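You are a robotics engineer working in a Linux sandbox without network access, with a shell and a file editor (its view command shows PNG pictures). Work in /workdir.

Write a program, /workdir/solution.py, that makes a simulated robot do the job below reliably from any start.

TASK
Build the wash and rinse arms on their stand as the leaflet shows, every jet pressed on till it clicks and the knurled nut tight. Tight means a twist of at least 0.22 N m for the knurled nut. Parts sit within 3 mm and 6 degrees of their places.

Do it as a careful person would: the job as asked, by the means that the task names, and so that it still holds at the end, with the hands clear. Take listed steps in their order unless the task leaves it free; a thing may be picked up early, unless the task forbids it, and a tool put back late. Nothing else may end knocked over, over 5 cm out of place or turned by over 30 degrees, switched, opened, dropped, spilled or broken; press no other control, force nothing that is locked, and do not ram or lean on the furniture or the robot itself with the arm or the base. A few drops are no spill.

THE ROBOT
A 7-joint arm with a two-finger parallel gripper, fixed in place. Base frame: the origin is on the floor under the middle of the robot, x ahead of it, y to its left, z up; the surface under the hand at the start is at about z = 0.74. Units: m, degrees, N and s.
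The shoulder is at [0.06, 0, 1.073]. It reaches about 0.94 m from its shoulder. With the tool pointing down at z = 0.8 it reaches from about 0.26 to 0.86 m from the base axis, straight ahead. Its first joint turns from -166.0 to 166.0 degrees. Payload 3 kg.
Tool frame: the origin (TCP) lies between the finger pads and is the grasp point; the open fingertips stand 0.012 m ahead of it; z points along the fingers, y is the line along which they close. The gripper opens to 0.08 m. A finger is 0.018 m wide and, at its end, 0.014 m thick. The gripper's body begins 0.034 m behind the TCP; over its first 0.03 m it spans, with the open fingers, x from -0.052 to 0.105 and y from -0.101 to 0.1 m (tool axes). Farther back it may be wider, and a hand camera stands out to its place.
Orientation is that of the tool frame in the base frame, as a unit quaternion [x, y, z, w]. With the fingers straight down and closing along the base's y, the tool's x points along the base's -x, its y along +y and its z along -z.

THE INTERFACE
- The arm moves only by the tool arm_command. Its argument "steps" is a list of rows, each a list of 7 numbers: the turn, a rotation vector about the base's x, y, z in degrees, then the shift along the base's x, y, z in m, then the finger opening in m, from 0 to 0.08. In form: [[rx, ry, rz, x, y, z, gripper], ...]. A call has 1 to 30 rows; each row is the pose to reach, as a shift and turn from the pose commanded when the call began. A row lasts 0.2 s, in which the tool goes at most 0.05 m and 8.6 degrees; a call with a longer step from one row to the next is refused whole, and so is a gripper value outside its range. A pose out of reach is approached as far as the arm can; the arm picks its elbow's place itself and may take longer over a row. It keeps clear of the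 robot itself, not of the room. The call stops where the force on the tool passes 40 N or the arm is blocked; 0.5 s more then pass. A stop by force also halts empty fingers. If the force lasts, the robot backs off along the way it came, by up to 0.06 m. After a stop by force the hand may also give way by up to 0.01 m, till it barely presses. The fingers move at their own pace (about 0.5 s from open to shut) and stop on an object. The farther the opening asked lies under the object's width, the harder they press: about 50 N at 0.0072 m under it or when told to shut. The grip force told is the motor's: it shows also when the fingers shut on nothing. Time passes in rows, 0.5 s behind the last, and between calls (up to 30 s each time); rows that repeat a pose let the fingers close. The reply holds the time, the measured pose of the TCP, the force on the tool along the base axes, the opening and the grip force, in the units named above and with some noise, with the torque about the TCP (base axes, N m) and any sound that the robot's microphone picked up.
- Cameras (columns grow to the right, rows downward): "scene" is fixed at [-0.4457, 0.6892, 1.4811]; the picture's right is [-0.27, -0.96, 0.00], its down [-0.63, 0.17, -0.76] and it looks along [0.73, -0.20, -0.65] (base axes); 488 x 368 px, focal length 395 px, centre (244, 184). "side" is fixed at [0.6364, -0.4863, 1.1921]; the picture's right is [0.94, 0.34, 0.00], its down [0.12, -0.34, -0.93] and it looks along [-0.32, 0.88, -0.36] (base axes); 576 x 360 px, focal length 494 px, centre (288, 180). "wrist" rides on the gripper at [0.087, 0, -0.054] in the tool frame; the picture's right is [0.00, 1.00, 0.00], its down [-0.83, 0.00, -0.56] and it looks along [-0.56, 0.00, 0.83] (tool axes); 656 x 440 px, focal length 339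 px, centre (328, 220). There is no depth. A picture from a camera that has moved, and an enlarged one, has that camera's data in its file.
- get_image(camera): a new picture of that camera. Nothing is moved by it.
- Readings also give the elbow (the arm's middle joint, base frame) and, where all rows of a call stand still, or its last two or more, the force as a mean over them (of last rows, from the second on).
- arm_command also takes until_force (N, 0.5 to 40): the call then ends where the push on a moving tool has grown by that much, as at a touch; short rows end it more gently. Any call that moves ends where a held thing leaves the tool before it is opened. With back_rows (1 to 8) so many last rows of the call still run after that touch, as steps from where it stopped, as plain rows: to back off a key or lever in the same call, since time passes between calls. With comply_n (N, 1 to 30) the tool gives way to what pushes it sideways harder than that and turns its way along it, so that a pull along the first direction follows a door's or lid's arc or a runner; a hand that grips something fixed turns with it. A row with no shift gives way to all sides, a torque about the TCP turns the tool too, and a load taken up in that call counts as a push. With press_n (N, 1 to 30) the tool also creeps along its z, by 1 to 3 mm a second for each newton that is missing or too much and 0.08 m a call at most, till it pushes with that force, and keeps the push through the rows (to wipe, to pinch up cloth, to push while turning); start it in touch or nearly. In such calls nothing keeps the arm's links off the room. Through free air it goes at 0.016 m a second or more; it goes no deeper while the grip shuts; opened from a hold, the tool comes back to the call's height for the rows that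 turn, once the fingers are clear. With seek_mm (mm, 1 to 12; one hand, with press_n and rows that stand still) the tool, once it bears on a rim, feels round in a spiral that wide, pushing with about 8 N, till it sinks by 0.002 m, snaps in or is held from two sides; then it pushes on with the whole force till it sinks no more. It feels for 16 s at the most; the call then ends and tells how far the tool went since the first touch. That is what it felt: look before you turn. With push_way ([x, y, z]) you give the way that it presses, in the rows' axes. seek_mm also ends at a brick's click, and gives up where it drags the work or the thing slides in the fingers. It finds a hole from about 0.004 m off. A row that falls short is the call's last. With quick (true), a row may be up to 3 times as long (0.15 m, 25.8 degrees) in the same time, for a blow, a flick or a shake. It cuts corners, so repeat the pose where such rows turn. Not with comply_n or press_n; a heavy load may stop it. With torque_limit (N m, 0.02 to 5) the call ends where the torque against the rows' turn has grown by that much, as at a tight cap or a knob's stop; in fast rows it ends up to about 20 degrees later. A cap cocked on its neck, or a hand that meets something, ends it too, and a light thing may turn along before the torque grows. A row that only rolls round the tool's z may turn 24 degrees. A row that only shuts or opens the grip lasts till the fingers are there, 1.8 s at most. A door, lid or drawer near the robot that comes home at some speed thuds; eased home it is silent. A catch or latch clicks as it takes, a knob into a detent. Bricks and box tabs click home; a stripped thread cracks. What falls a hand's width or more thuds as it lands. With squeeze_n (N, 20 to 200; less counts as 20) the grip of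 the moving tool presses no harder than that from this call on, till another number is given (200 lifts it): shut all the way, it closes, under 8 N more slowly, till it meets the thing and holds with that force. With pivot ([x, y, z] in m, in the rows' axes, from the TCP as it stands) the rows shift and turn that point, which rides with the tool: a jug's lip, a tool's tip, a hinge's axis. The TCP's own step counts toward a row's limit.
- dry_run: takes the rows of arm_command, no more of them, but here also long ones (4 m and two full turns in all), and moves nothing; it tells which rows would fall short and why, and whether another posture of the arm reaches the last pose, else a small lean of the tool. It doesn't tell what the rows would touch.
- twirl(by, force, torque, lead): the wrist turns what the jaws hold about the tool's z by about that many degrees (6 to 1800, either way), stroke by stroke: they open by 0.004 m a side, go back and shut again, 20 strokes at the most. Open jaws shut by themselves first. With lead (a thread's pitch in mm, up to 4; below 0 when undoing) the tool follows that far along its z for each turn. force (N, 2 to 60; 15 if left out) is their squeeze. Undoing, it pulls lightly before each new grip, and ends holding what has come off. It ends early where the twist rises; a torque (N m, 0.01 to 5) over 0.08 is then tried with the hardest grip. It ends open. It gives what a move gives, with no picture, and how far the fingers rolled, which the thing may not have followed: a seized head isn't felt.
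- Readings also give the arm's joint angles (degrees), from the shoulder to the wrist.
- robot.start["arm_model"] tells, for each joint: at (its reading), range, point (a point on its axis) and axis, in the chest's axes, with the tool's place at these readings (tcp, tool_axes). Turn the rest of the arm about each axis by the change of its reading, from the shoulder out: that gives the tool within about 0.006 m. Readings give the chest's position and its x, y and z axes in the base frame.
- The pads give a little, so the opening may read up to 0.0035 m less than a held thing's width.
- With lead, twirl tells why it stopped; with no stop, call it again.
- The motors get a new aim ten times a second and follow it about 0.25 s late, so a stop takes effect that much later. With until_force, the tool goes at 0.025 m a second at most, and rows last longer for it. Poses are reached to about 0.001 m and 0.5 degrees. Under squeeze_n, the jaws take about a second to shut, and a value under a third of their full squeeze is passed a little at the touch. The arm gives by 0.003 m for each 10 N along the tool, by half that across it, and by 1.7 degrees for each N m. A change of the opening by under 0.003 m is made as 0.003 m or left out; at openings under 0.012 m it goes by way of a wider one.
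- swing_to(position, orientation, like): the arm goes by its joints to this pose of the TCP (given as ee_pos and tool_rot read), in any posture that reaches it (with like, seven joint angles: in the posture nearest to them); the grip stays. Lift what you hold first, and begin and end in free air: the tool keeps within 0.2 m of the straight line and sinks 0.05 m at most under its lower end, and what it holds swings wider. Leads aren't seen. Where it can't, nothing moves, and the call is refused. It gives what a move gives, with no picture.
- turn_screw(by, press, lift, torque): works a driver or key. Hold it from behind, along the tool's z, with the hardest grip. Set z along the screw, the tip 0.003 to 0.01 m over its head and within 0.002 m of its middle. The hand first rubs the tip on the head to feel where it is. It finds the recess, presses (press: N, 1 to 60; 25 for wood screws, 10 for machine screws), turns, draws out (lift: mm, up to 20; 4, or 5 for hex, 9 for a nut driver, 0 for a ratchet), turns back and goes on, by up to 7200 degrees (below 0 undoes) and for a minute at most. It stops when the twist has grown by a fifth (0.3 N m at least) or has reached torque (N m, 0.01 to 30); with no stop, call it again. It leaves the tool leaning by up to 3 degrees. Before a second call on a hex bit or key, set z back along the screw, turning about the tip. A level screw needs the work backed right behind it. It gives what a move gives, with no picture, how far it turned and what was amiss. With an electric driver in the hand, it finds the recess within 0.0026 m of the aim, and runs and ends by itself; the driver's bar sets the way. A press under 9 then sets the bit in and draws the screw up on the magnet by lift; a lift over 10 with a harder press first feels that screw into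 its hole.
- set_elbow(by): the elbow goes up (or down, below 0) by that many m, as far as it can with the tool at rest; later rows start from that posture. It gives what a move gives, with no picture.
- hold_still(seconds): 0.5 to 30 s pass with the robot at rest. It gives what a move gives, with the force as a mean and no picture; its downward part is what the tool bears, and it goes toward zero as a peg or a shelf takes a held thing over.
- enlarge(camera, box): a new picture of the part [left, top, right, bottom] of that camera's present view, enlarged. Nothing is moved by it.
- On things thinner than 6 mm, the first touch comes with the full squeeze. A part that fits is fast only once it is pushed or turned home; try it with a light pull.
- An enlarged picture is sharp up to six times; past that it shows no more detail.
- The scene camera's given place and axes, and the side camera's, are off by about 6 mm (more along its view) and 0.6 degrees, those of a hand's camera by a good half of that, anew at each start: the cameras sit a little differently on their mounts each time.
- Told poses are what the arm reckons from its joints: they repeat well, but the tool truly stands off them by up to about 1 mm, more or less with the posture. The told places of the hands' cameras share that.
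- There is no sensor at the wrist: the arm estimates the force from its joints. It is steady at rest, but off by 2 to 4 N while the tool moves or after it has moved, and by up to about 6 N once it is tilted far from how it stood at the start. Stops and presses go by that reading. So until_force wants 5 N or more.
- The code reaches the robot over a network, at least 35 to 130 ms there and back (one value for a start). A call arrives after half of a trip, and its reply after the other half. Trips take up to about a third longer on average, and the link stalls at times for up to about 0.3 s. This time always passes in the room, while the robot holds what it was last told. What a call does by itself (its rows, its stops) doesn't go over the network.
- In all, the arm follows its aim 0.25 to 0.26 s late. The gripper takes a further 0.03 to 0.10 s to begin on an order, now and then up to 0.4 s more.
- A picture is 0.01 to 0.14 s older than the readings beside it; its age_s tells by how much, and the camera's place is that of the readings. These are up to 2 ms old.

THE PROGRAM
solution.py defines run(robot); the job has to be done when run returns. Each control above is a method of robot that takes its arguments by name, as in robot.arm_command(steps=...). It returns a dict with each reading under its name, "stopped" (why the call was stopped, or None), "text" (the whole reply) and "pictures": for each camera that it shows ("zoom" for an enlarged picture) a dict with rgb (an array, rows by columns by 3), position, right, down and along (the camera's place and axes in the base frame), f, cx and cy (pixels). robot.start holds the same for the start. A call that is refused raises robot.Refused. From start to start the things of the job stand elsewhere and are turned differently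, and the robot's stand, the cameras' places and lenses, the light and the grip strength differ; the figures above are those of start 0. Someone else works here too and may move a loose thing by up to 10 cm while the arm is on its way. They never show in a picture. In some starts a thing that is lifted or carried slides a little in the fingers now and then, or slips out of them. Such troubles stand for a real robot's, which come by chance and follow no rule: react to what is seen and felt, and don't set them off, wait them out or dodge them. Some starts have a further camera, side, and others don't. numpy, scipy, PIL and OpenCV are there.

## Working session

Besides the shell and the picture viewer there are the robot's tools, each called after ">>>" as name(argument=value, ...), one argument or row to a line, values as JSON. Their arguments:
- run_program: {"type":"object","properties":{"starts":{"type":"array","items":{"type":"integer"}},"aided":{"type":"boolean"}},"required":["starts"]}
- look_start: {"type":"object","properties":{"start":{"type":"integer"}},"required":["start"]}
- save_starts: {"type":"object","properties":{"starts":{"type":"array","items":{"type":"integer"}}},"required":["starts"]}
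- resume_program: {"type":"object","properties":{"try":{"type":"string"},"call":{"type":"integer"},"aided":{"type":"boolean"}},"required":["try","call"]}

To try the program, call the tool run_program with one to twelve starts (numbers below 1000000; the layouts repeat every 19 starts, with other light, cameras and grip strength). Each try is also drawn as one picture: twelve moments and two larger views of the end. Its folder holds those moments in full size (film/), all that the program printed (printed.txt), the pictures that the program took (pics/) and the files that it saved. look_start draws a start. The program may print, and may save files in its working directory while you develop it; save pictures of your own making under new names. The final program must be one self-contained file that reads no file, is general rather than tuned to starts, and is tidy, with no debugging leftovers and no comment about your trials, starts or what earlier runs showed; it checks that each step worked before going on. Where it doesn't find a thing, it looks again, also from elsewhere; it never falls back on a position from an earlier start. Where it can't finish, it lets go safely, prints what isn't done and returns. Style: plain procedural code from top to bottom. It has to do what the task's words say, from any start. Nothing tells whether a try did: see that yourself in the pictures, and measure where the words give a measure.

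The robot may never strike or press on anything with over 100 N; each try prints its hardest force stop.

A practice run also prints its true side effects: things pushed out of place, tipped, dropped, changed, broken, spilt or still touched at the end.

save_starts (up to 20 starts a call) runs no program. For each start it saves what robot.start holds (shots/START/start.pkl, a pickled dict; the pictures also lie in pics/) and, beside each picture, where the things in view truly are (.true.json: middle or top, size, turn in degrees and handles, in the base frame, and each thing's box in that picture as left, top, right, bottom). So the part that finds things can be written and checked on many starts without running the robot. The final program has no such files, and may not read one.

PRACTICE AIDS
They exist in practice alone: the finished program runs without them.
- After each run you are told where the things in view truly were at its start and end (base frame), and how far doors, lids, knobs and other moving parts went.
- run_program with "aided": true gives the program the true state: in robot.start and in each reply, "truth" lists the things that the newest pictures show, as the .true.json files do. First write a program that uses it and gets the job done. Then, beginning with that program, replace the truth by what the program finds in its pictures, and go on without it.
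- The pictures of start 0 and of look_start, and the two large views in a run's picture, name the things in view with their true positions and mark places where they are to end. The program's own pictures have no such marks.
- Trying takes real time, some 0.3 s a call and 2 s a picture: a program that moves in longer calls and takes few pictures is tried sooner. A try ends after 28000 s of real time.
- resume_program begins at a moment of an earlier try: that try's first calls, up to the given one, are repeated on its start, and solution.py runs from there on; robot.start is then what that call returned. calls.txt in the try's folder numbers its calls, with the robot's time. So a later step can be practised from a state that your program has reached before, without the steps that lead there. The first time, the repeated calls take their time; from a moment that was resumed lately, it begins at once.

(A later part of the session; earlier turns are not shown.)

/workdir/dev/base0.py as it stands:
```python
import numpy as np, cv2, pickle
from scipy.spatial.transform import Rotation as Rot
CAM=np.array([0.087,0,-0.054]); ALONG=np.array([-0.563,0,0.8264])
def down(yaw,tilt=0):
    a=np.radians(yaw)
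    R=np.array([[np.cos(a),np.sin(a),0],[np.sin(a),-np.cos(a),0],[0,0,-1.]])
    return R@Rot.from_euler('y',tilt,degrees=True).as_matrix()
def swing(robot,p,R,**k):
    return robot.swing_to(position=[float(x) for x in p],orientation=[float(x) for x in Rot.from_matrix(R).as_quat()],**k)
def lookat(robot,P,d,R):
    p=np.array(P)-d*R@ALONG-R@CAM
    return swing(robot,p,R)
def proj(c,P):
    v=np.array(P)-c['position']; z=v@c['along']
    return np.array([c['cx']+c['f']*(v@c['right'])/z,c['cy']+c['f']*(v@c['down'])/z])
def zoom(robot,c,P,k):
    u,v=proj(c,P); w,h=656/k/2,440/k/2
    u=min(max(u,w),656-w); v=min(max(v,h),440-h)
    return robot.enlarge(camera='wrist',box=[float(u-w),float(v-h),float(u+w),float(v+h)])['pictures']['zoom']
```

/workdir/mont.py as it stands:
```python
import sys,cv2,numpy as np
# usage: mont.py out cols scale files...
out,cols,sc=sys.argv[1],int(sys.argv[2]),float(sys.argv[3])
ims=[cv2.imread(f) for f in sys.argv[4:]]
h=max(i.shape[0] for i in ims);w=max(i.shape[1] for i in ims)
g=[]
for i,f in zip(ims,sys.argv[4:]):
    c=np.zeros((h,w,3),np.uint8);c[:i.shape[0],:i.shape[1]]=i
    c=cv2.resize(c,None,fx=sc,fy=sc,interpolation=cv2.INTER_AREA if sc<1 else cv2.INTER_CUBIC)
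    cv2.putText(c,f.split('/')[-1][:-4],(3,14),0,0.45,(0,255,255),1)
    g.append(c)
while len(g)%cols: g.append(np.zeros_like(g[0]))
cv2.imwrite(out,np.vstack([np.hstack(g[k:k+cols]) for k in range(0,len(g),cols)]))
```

```bash
cd /workdir; python3 - <<'E'
import cv2,glob,numpy as np
fs=sorted(glob.glob('runs/003_start2/pics/*zoom.png'))[::-1]
ims=[cv2.resize(cv2.imread(f)[::-1,::-1],None,fx=.75,fy=.75,interpolation=cv2.INTER_AREA) for f in fs]
cv2.imwrite('tmp/a.png',np.vstack([np.hstack(ims[k:k+4]) for k in range(0,12,4)]))
E
```

```text
(no output)
```

View /workdir/tmp/a.png

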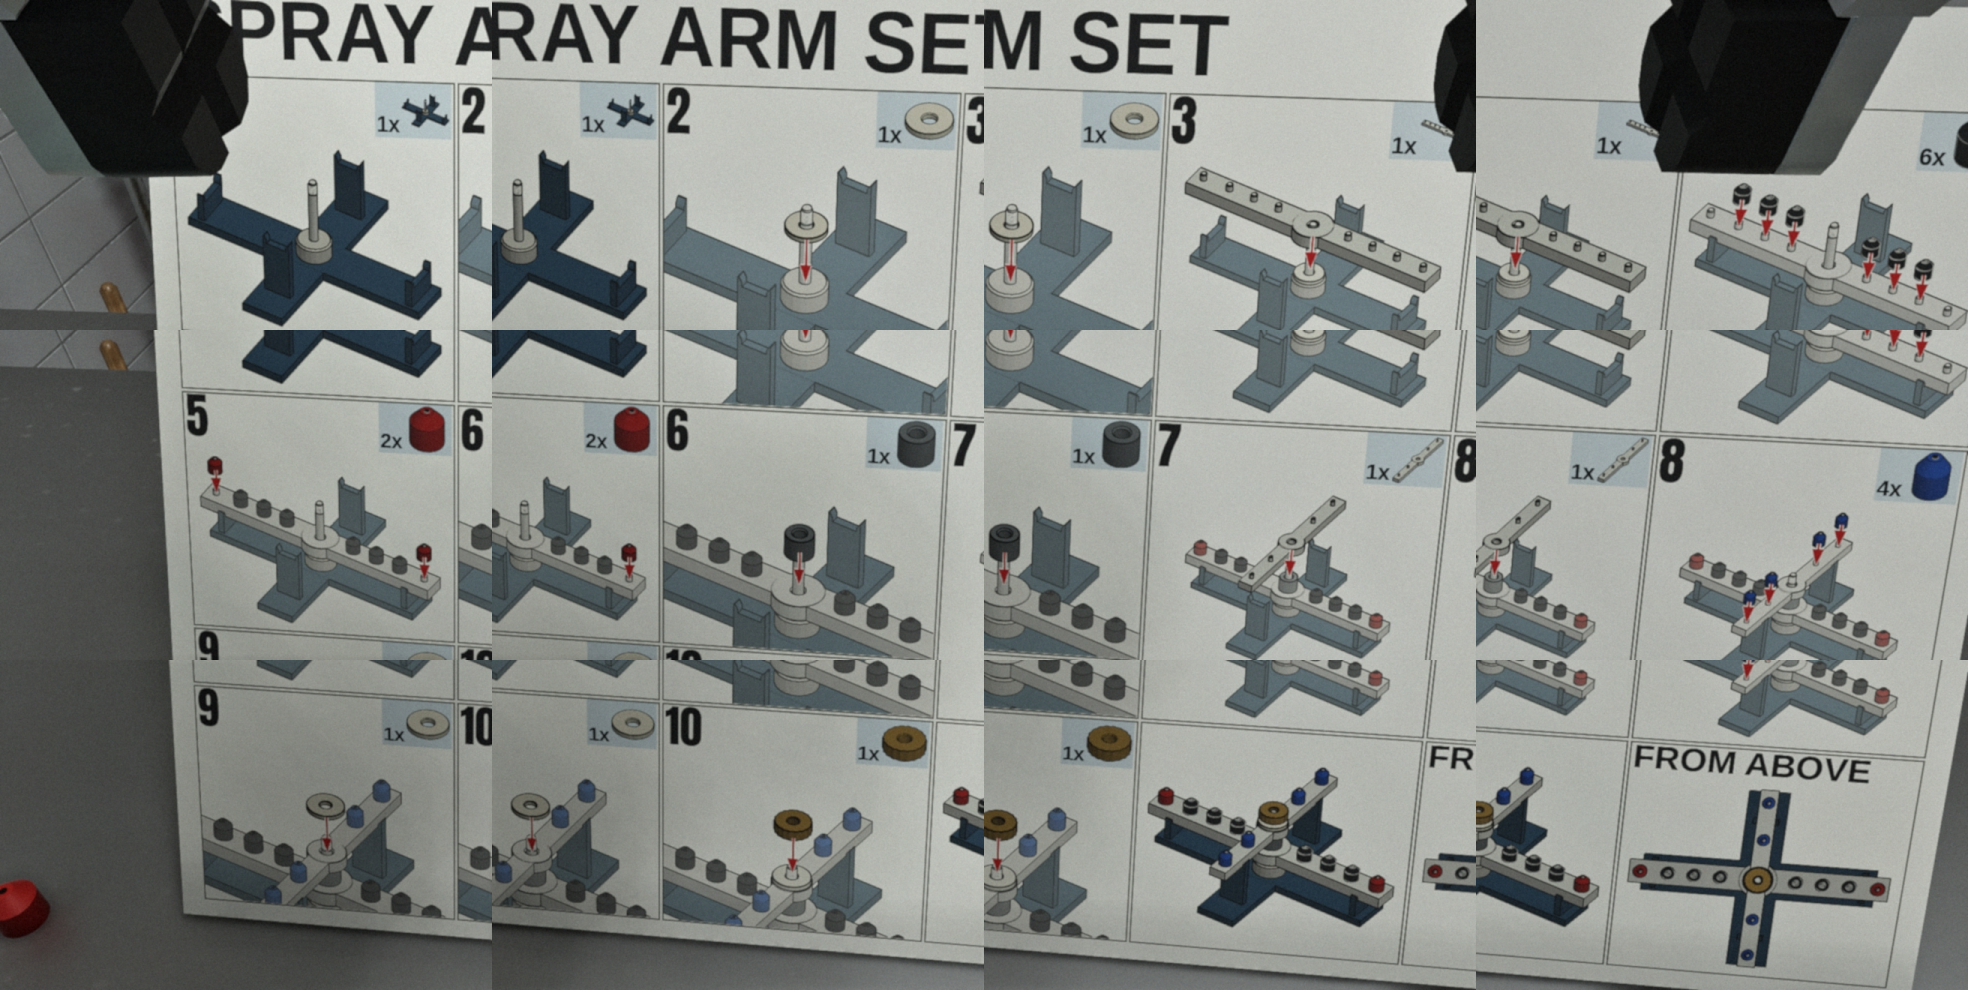

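```bash
cd /workdir; cat > dev/x2.py <<'E'
def run(robot):
    S=np.array([0.348,0.416,0.74]); a=np.radians(-41); ex=np.array([np.cos(a),np.sin(a),0]); ey=np.array([-np.sin(a),np.cos(a),0]); ez=np.array([0,0,1.])
    def shot(P,d,yaw,tilt,zs):
        try: r=lookat(robot,P,d,down(yaw,tilt))
        except robot.Refused as e: print('refused',e); return
        print(r['ee_pos'],r['joint angles'],r['stopped'])
        c=robot.get_image(camera='wrist')['pictures']['wrist']
        for Q,k in zs: zoom(robot,c,Q,k)
    shot(S+0.05*ez,0.3,-131,0,[(S+0.06*ez,3),(S+.13*ex+.03*ez,5),(S+.08*ey+.06*ez,5)])
    shot(S+0.05*ez,0.33,-131,34,[(S+0.06*ez,5),(S+.13*ex+.03*ez,5),(S-.08*ey+.06*ez,5)])
    shot(S+0.05*ez,0.3,-221,-20,[(S+0.06*ez,3),(S+.13*ex+.03*ez,5),(S-.08*ey+.06*ez,5)])
    for P in ([0.262,0.658,0.758],[0.217,0.711,0.757],[0.189,0.511,0.749],[0.087,0.656,0.76],[0.562,0.25,0.759],[0.58,0.162,0.758],[0.385,0.177,0.756],[0.43,0.09,0.756]):
        az=np.degrees(np.arctan2(P[1],P[0]-.06))
        shot(P,0.22,az+180,-10,[(P,5)])
E
cat dev/base0.py dev/x2.py > solution.py
```

```text
(no output)
```

>>> run_program(
  starts=[2],
)

```text
start 2: the program ran to its end; ended at 26 s after 39 calls; force stops 0; side effects: none; picture: runs/004_start2/film.png
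truly, at the start (base frame, m): spray arm stand middle [0.348, 0.416, 0.792], turned -41.0 degrees; thrust washer middle [0.262, 0.658, 0.758], turned -45.0 degrees; long wash arm middle [0.087, 0.656, 0.76], turned 45.0 degrees; spacer bush middle [0.562, 0.25, 0.759], turned 146.0 degrees; short rinse arm middle [0.58, 0.162, 0.758], turned 47.0 degrees; thrust washer middle [0.576, 0.337, 0.758], turned -43.0 degrees; black wash jet middle [0.125, 0.541, 0.757], turned 55.0 degrees; black wash jet middle [0.083, 0.584, 0.757], turned -29.0 degrees; black wash jet middle [0.189, 0.511, 0.749], turned 41.0 degrees; black wash jet middle [-0.01, 0.659, 0.749], turned 171.0 degrees; black wash jet middle [0.007, 0.48, 0.749], turned 69.0 degrees; black wash jet middle [0.154, 0.625, 0.757], turned -162.0 degrees; red drive jet middle [0.3, 0.755, 0.749], turned -161.0 degrees; red drive jet middle [0.217, 0.711, 0.757], turned 65.0 degrees; blue rinse jet middle [0.579, 0.055, 0.748], turned 60.0 degrees; blue rinse jet middle [0.385, 0.177, 0.756], turned 42.0 degrees
truly, at the end (base frame, m): spray arm stand middle [0.348, 0.416, 0.792], turned -41.0 degrees; thrust washer middle [0.262, 0.658, 0.758], turned -45.0 degrees; long wash arm middle [0.087, 0.656, 0.76], turned 45.0 degrees; spacer bush middle [0.562, 0.25, 0.759], turned 146.0 degrees; short rinse arm middle [0.58, 0.162, 0.758], turned 47.0 degrees; thrust washer middle [0.576, 0.337, 0.758], turned -43.0 degrees; black wash jet middle [0.125, 0.541, 0.757], turned 55.0 degrees; black wash jet middle [0.083, 0.584, 0.757], turned -29.0 degrees; black wash jet middle [0.189, 0.511, 0.749], turned 41.0 degrees; black wash jet middle [-0.01, 0.659, 0.749], turned 171.0 degrees; black wash jet middle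 [0.007, 0.48, 0.749], turned 69.0 degrees; black wash jet middle [0.154, 0.625, 0.757], turned -162.0 degrees; red drive jet middle [0.3, 0.755, 0.749], turned -161.0 degrees; red drive jet middle [0.217, 0.711, 0.757], turned 65.0 degrees; blue rinse jet middle [0.579, 0.055, 0.748], turned 60.0 degrees; blue rinse jet middle [0.385, 0.177, 0.756], turned 42.0 degrees
[0.2946, 0.3547, 0.9843] [80.0, -15.1, -23.7, 147.9, -8.6, 46.3, 13.9] None
[0.375, 0.4464, 1.0266] [53.5, 23.9, 0.3, 90.1, 2.6, 99.7, 4.4] None
[0.2398, 0.5104, 0.9445] [135.3, 26.5, -63.0, 121.1, 6.2, 55.0, 110.3] None
[0.245, 0.6026, 0.8774] [69.4, 25.6, 3.5, 117.4, -2.8, 27.3, 2.1] None
[0.204, 0.6536, 0.8768] [76.8, 30.9, 0.8, 108.2, -1.1, 30.9, 0.8] None
[0.1752, 0.4543, 0.8688] [73.1, 6.6, 2.5, 150.0, -0.6, 13.4, 0.1] None
[0.0848, 0.5974, 0.8794] [92.2, 21.1, -4.4, 124.6, 3.2, 24.3, -1.9] None
[0.5104, 0.223, 0.8783] [68.8, 12.4, -39.2, 143.0, 22.7, 18.7, -16.5] None
[0.5243, 0.1453, 0.8777] [63.9, 10.6, -43.1, 146.0, 21.8, 17.3, -15.8] None
[0.3335, 0.15, 0.8748] [-17.9, -28.4, 66.2, 172.1, 68.0, 24.6, -44.8] None
[0.373, 0.0765, 0.8755] [-30.4, -22.9, 61.0, 171.3, 60.6, 20.0, -41.1] None
```

```bash
cd /workdir; cd runs/004_start2/pics; ls *.png | tr '\n' ' '; cd /workdir; P=runs/004_start2/pics; python3 mont.py tmp/a.png 3 1 $P/002_wrist.png $P/003_zoom.png $P/004_zoom.png $P/005_zoom.png $P/008_zoom.png $P/010_zoom.png $P/013_zoom.png $P/014_zoom.png $P/015_zoom.png;  python3 mont.py tmp/b.png 3 1 $P/018_zoom.png $P/021_zoom.png $P/024_zoom.png $P/027_zoom.png $P/030_zoom.png $P/033_zoom.png $P/036_zoom.png $P/039_zoom.png $P/038_wrist.png
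```

```text
000_scene.png 000_side.png 000_wrist.png 002_wrist.png 003_zoom.png 004_zoom.png 005_zoom.png 007_wrist.png 008_zoom.png 009_zoom.png 011_zoom.png 013_wrist.png 014_zoom.png 015_zoom.png 016_zoom.png 019_wrist.png 020_zoom.png 022_wrist.png 023_zoom.png 025_wrist.png 026_zoom.png 028_wrist.png 029_zoom.png 032_wrist.png 033_zoom.png 035_wrist.png 036_zoom.png 039_wrist.png 040_zoom.png 042_wrist.png 043_zoom.png [ WARN:0@0.060] global loadsave.cpp:275 findDecoder imread_('runs/004_start2/pics/010_zoom.png'): can't open/read file: check file path/integrity
[ WARN:0@0.060] global loadsave.cpp:275 findDecoder imread_('runs/004_start2/pics/013_zoom.png'): can't open/read file: check file path/integrity
Traceback (most recent call last):
  File "/workdir/mont.py", line 5, in <module>
    h=max(i.shape[0] for i in ims);w=max(i.shape[1] for i in ims)
  File "/workdir/mont.py", line 5, in <genexpr>
    h=max(i.shape[0] for i in ims);w=max(i.shape[1] for i in ims)
          ^^^^^^^
AttributeError: 'NoneType' object has no attribute 'shape'
[ WARN:0@0.006] global loadsave.cpp:275 findDecoder imread_('runs/004_start2/pics/018_zoom.png'): can't open/read file: check file path/integrity
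[ WARN:0@0.006] global loadsave.cpp:275 findDecoder imread_('runs/004_start2/pics/021_zoom.png'): can't open/read file: check file path/integrity
[ WARN:0@0.006] global loadsave.cpp:275 findDecoder imread_('runs/004_start2/pics/024_zoom.png'): can't open/read file: check file path/integrity
[ WARN:0@0.006] global loadsave.cpp:275 findDecoder imread_('runs/004_start2/pics/027_zoom.png'): can't open/read file: check file path/integrity
[ WARN:0@0.006] global loadsave.cpp:275 findDecoder imread_('runs/004_start2/pics/030_zoom.png'): can't open/read file: check file path/integrity
[ WARN:0@0.024] global loadsave.cpp:275 findDecoder imread_('runs/004_start2/pics/039_zoom.png'): can't open/read file: check file path/integrity
[ WARN:0@0.024] global loadsave.cpp:275 findDecoder imread_('runs/004_start2/pics/038_wrist.png'): can't open/read file: check file path/integrity
Traceback (most recent call last):
  File "/workdir/mont.py", line 5, in <module>
    h=max(i.shape[0] for i in ims);w=max(i.shape[1] for i in ims)
  File "/workdir/mont.py", line 5, in <genexpr>
    h=max(i.shape[0] for i in ims);w=max(i.shape[1] for i in ims)
          ^^^^^^^
AttributeError: 'NoneType' object has no attribute 'shape'
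```

View /workdir/tmp/a.png

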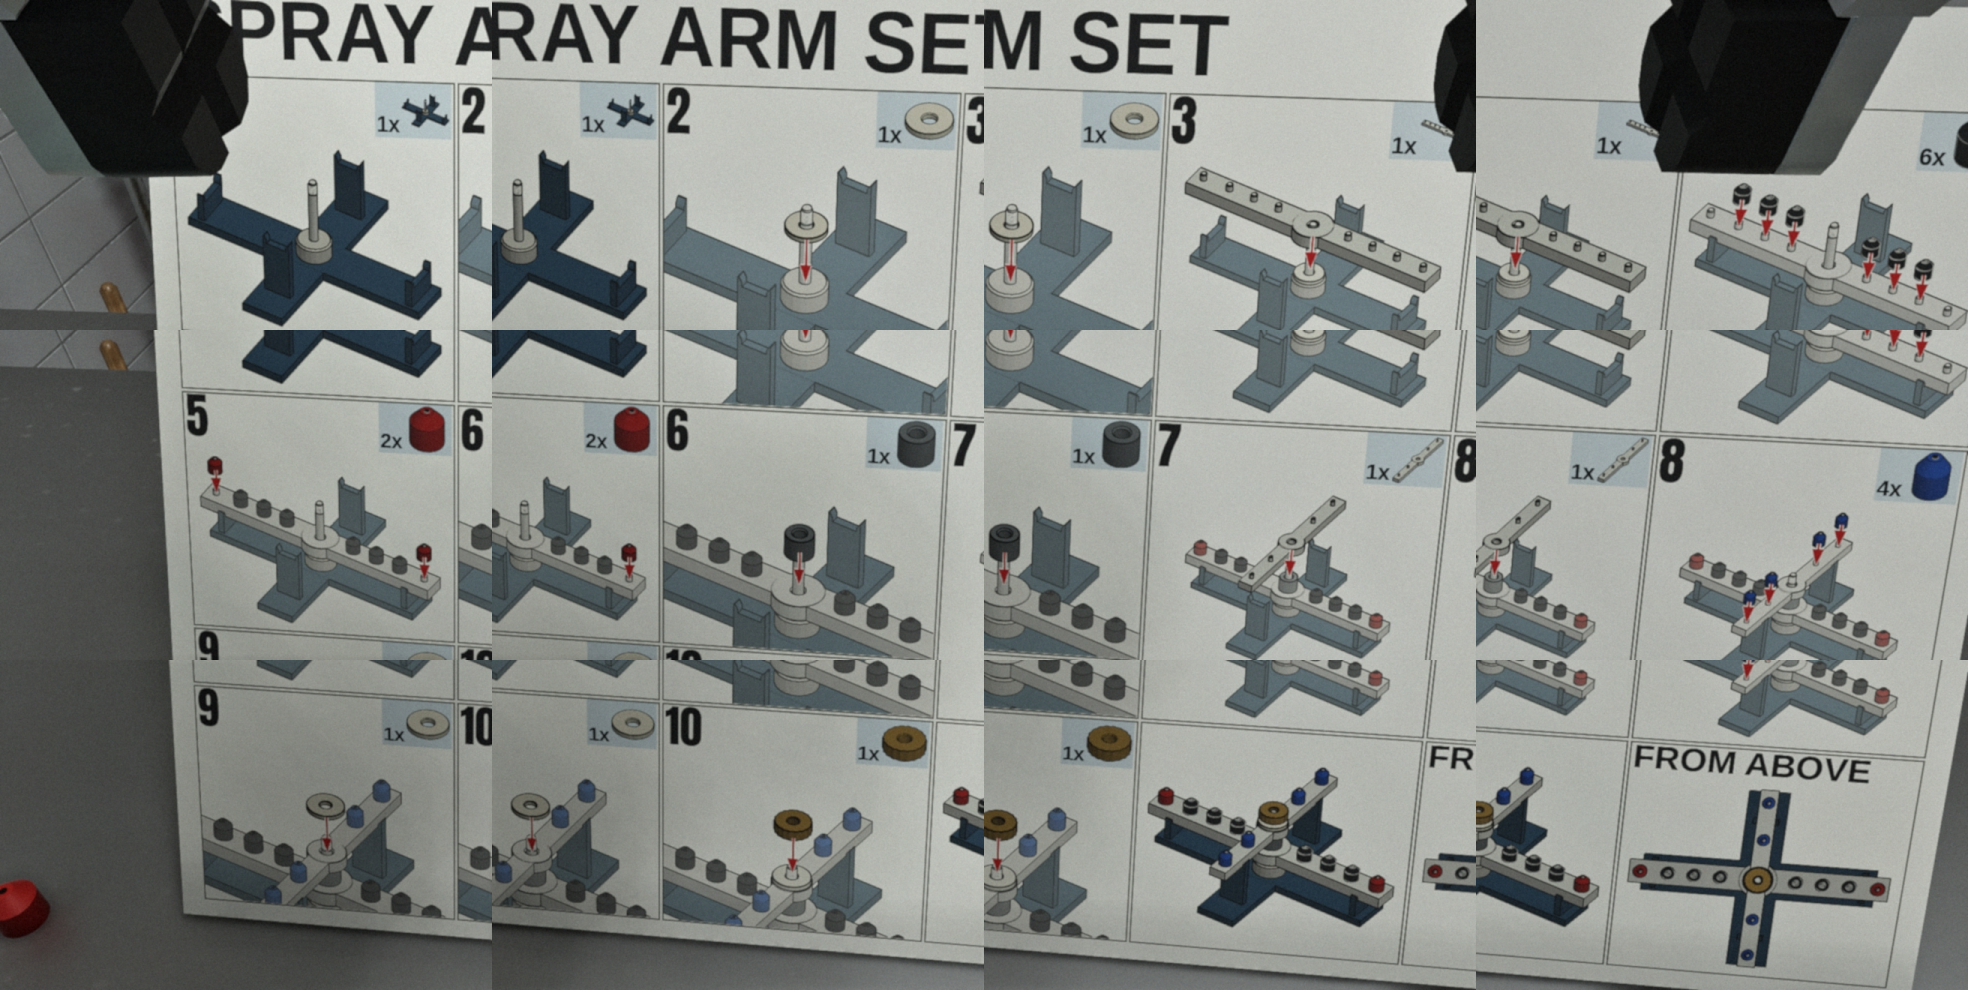

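View /workdir/tmp/b.png

```text
The path /workdir/tmp/b.png does not exist. Please provide a valid path.
```

```bash
cd /workdir; P=runs/004_start2/pics; python3 mont.py tmp/a.png 3 1 $P/002_wrist.png $P/00[3458]_zoom.png $P/011_zoom.png $P/01[456]_zoom.png;  python3 mont.py tmp/b.png 3 1 $P/0[234]?_zoom.png $P/042_wrist.png
```

```text
(no output)
```

View /workdir/tmp/a.png

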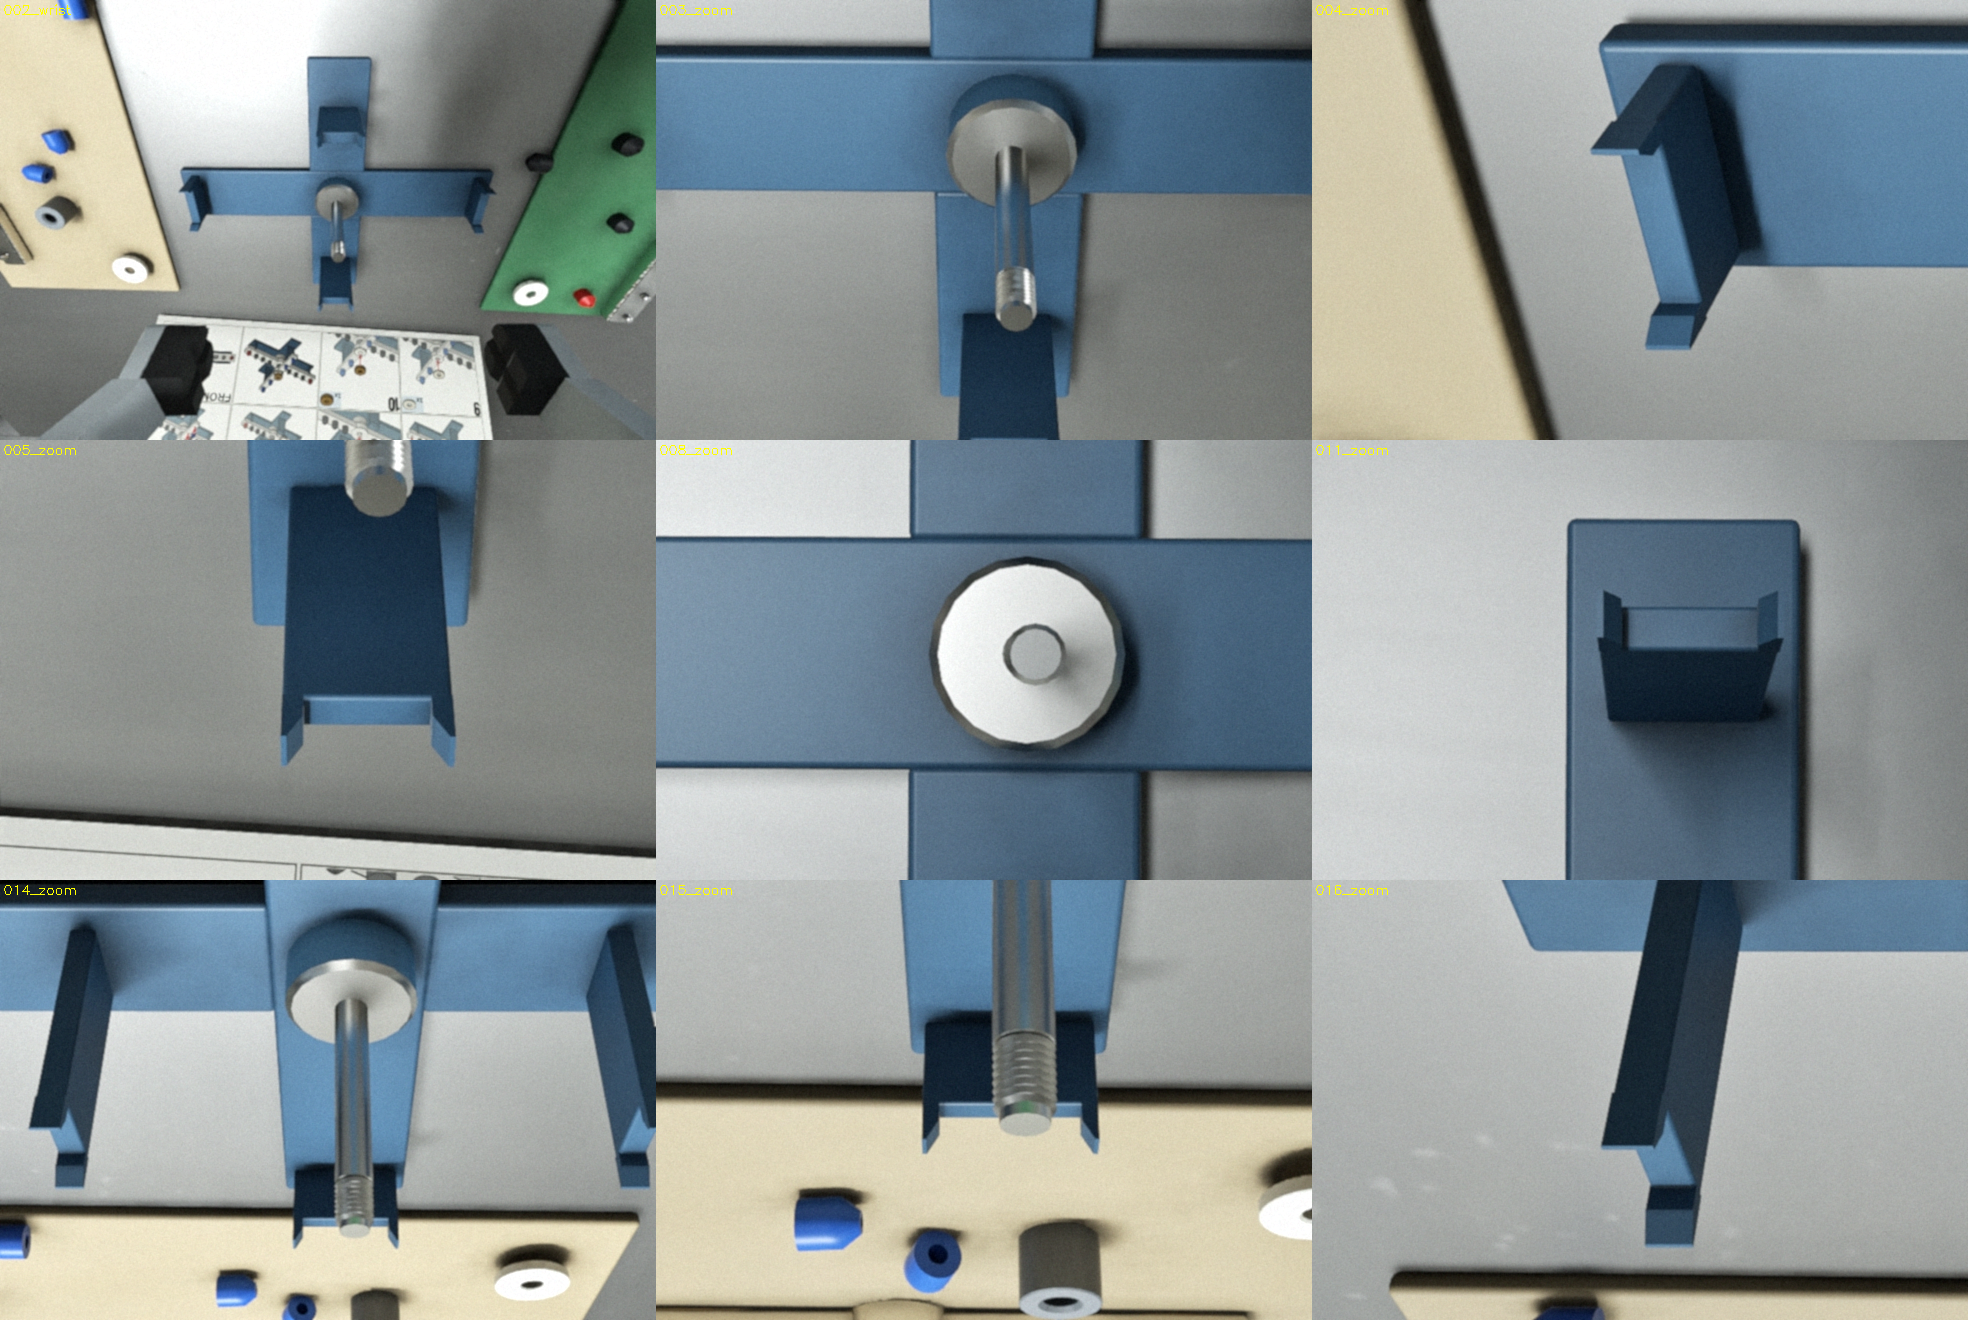

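View /workdir/tmp/b.png

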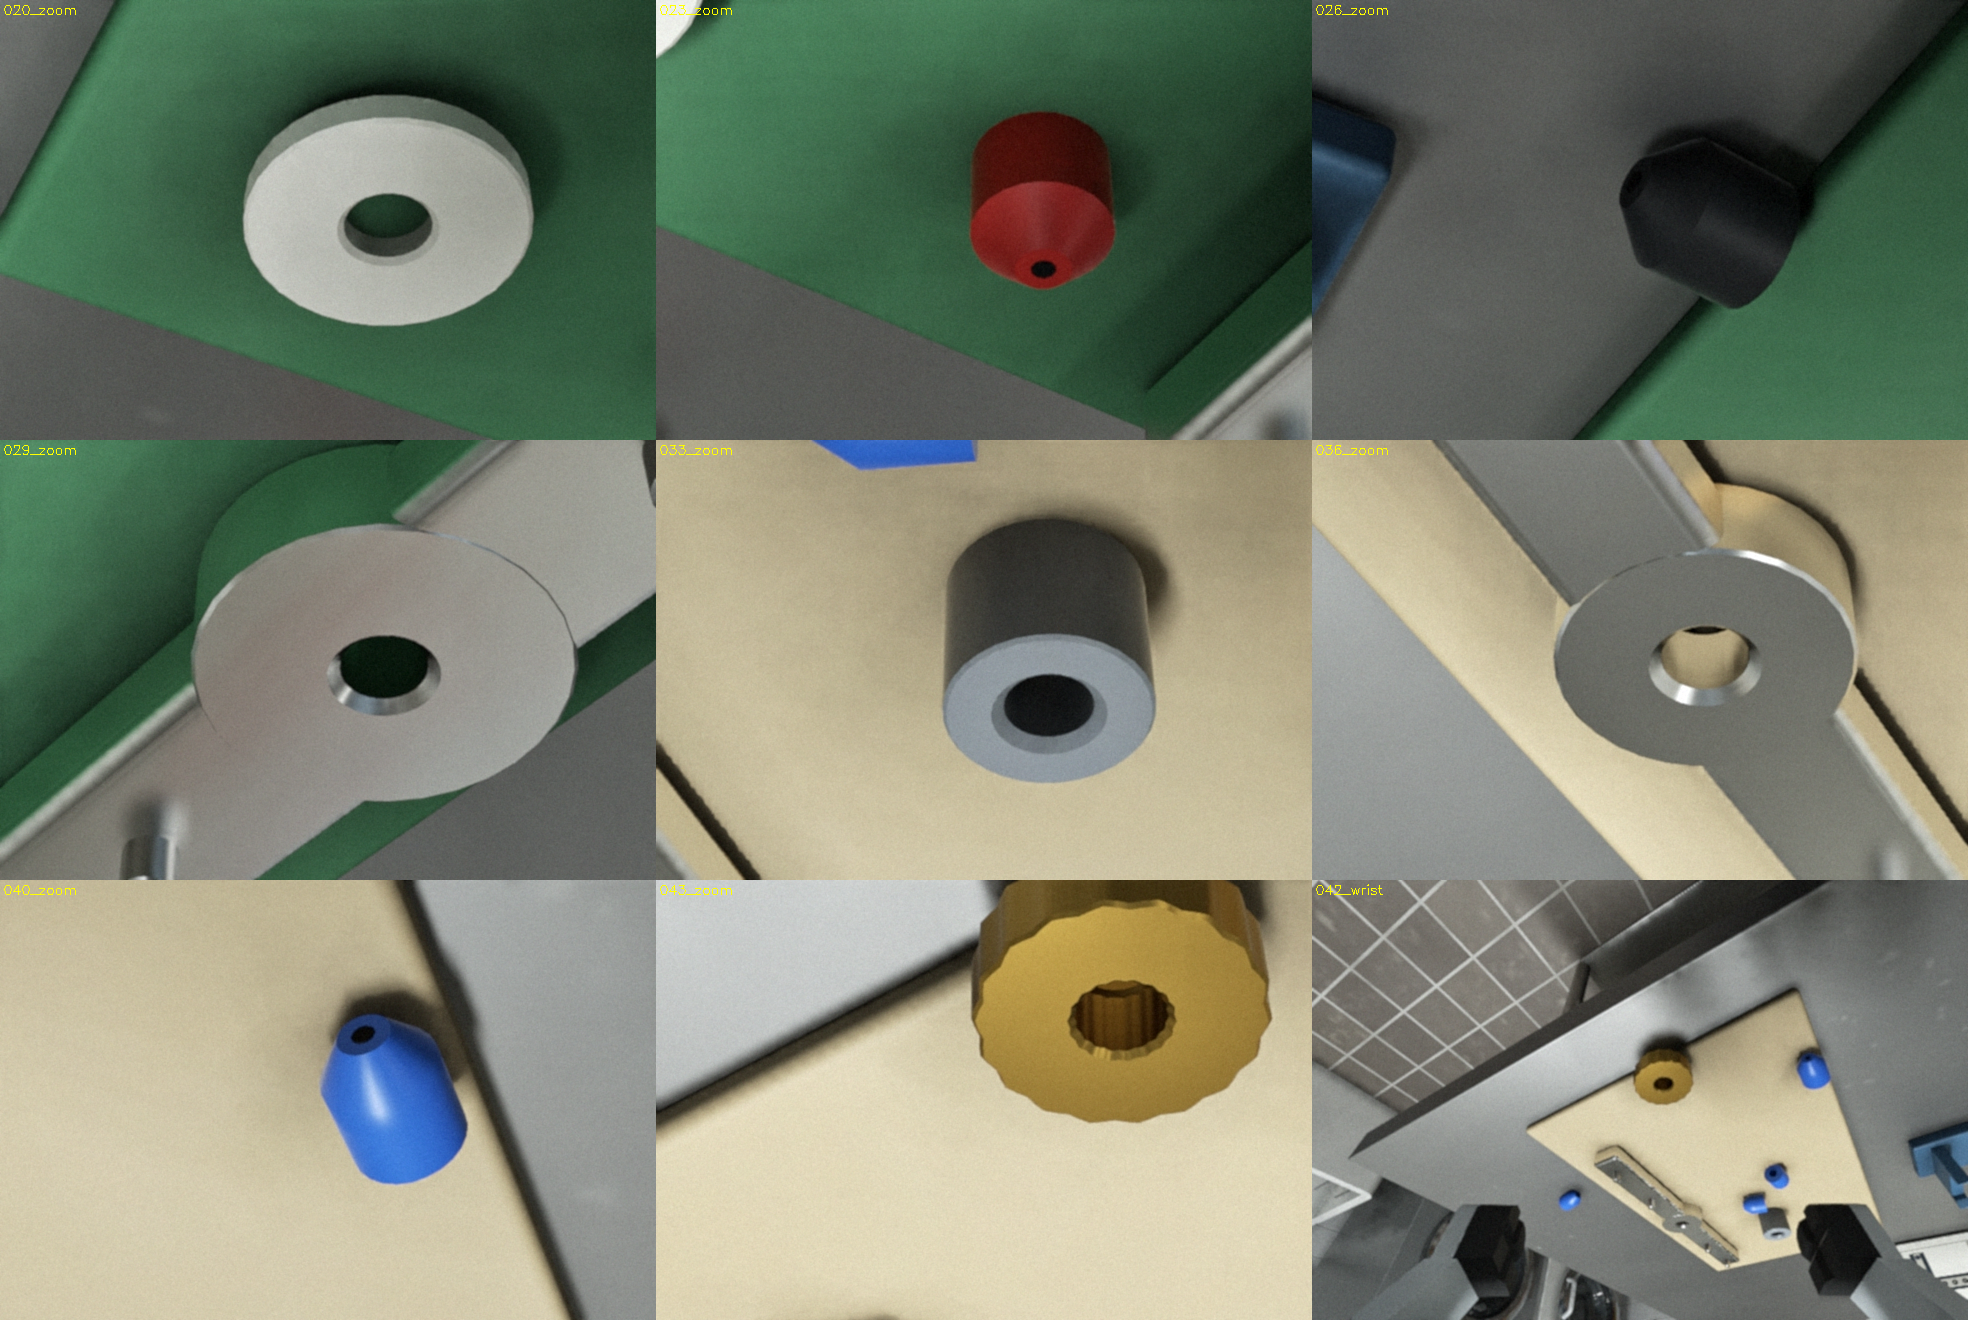

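```bash
cd /workdir; cat > dev/x3.py <<'E'
def run(robot):
    c=robot.start['pictures']['side']
    P=np.array([0.50,-0.05,1.0])
    v=P-c['position']; az=np.degrees(np.arctan2(v[1],v[0]))
    for yaw in (az+90,az,az+180,az-90):
        r=swing(robot,P,down(yaw))
        print(r['ee_pos'],r['tool_rot'],r['joint angles'])
        u,w=proj(c,P+[0,0,0.07])
        z=robot.enlarge(camera='side',box=[float(u-170),max(0,float(w-106)),float(u+170),max(0,float(w-106))+212])
        u,w=proj(c,P+[0,0,0.015])
        z=robot.enlarge(camera='side',box=[float(u-64),float(w-40),float(u+64),float(w+40)])
    robot.enlarge(camera='wrist',box=[100,310,264,420])
    robot.enlarge(camera='wrist',box=[440,310,604,420])
    r=robot.arm_command(steps=[[0,0,0,0,0,0,0.018]]*2); print(r['text'])
    robot.enlarge(camera='wrist',box=[246,310,410,420])
    u,w=proj(c,P+[0,0,0.015])
    swing(robot,P,down(az))
    z=robot.enlarge(camera='side',box=[float(u-64),float(w-40),float(u+64),float(w+40)])
    r=swing(robot,P+[0,0,.05],down(az+180,-70)); print(r['text'])
    u,w=proj(c,P+[0,0,0.05])
    z=robot.enlarge(camera='side',box=[float(u-48),float(w-30),float(u+48),float(w+30)])
    z=robot.enlarge(camera='side',box=[float(u-128),max(0,float(w-80)),float(u+128),max(0,float(w-80))+160])
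E
cat dev/base0.py dev/x3.py > solution.py
```

```text
(no output)
```

>>> run_program(
  starts=[2],
)

```text
start 2: the program ran to its end; ended at 25 s after 21 calls; force stops 0; side effects: none; picture: runs/005_start2/film.png
truly, at the start (base frame, m): spray arm stand middle [0.348, 0.416, 0.792], turned -41.0 degrees; thrust washer middle [0.262, 0.658, 0.758], turned -45.0 degrees; long wash arm middle [0.087, 0.656, 0.76], turned 45.0 degrees; spacer bush middle [0.562, 0.25, 0.759], turned 146.0 degrees; short rinse arm middle [0.58, 0.162, 0.758], turned 47.0 degrees; thrust washer middle [0.576, 0.337, 0.758], turned -43.0 degrees; black wash jet middle [0.125, 0.541, 0.757], turned 55.0 degrees; black wash jet middle [0.083, 0.584, 0.757], turned -29.0 degrees; black wash jet middle [0.189, 0.511, 0.749], turned 41.0 degrees; black wash jet middle [-0.01, 0.659, 0.749], turned 171.0 degrees; black wash jet middle [0.007, 0.48, 0.749], turned 69.0 degrees; black wash jet middle [0.154, 0.625, 0.757], turned -162.0 degrees; red drive jet middle [0.3, 0.755, 0.749], turned -161.0 degrees; red drive jet middle [0.217, 0.711, 0.757], turned 65.0 degrees; blue rinse jet middle [0.579, 0.055, 0.748], turned 60.0 degrees; blue rinse jet middle [0.385, 0.177, 0.756], turned 42.0 degrees
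truly, at the end (base frame, m): spray arm stand middle [0.348, 0.416, 0.792], turned -41.0 degrees; thrust washer middle [0.262, 0.658, 0.758], turned -45.0 degrees; long wash arm middle [0.087, 0.656, 0.76], turned 45.0 degrees; spacer bush middle [0.562, 0.25, 0.759], turned 146.0 degrees; short rinse arm middle [0.58, 0.162, 0.758], turned 47.0 degrees; thrust washer middle [0.576, 0.337, 0.758], turned -43.0 degrees; black wash jet middle [0.125, 0.541, 0.757], turned 55.0 degrees; black wash jet middle [0.083, 0.584, 0.757], turned -29.0 degrees; black wash jet middle [0.189, 0.511, 0.749], turned 41.0 degrees; black wash jet middle [-0.01, 0.659, 0.749], turned 171.0 degrees; black wash jet middle [0.007, 0.48, 0.749], turned 69.0 degrees; black wash jet middle [0.154, 0.625, 0.757], turned -162.0 degrees; red drive jet middle [0.3, 0.755, 0.749], turned -161.0 degrees; red drive jet middle [0.217, 0.711, 0.757], turned 65.0 degrees; blue rinse jet middle [0.579, 0.055, 0.748], turned 60.0 degrees; blue rinse jet middle [0.385, 0.177, 0.756], turned 42.0 degrees
[0.5002, -0.0507, 0.9997] [-0.12, 0.993, 0.002, 0.001] [26.4, -14.7, -32.9, 143.7, -10.3, 49.1, -12.7]
[0.5, -0.05, 1.0002] [0.618, 0.786, 0.0, 0.001] [-26.2, -13.3, 19.6, 143.9, 5.7, 48.6, 65.5]
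[0.5002, -0.0495, 1.0003] [0.787, -0.617, 0.001, -0.001] [31.9, -15.8, -38.1, 143.7, -12.8, 49.5, -100.6]
[0.5003, -0.05, 0.9994] [0.993, 0.122, 0.002, 0.0] [63.0, -32.3, -67.5, 141.9, -36.0, 57.2, -173.5]
time_s: 14.5
ee_pos: [0.5002, -0.0502, 1.0002]
tool_rot: [0.993, 0.122, 0.002, 0.0]
wrist_force: [0.6, 1.2, 0.5]
mean force: [0.6, 1.17, 0.8]
wrist_torque: [-0.15, 0.06, -0.06]
width: 0.0176
grip_force: 0.0
joint angles: [63.0, -32.4, -67.4, 141.9, -36.0, 57.3, -173.5]
elbow: [0.063, -0.1618, 1.357]
joints allow a turn about the tool's z of: [310.0, -50.0]
chest position: [0.0002, 0.0, 1.0731]
chest axes: [[1.0, 0.0, 0.0], [0.0, 1.0, 0.0], [0.0, 0.0, 1.0]]
time_s: 25.1
ee_pos: [0.4999, -0.0506, 1.05]
tool_rot: [0.644, -0.506, -0.451, -0.354]
wrist_force: [3.3, 2.1, -0.5]
wrist_torque: [-0.25, 0.36, 0.03]
width: 0.0176
grip_force: 0.0
joint angles: [-101.1, 44.9, 83.0, 123.2, 18.2, 84.4, -117.0]
elbow: [0.0958, -0.242, 1.2899]
chest position: [0.0002, 0.0, 1.0731]
chest axes: [[1.0, 0.0, 0.0], [0.0, 1.0, 0.0], [0.0, 0.0, 1.0]]
```

```bash
cd /workdir; P=runs/005_start2/pics; ls $P/*zoom.png | wc -l; python3 mont.py tmp/a.png 3 1 $(ls $P/*zoom.png | head -14)
```

```text
14
```

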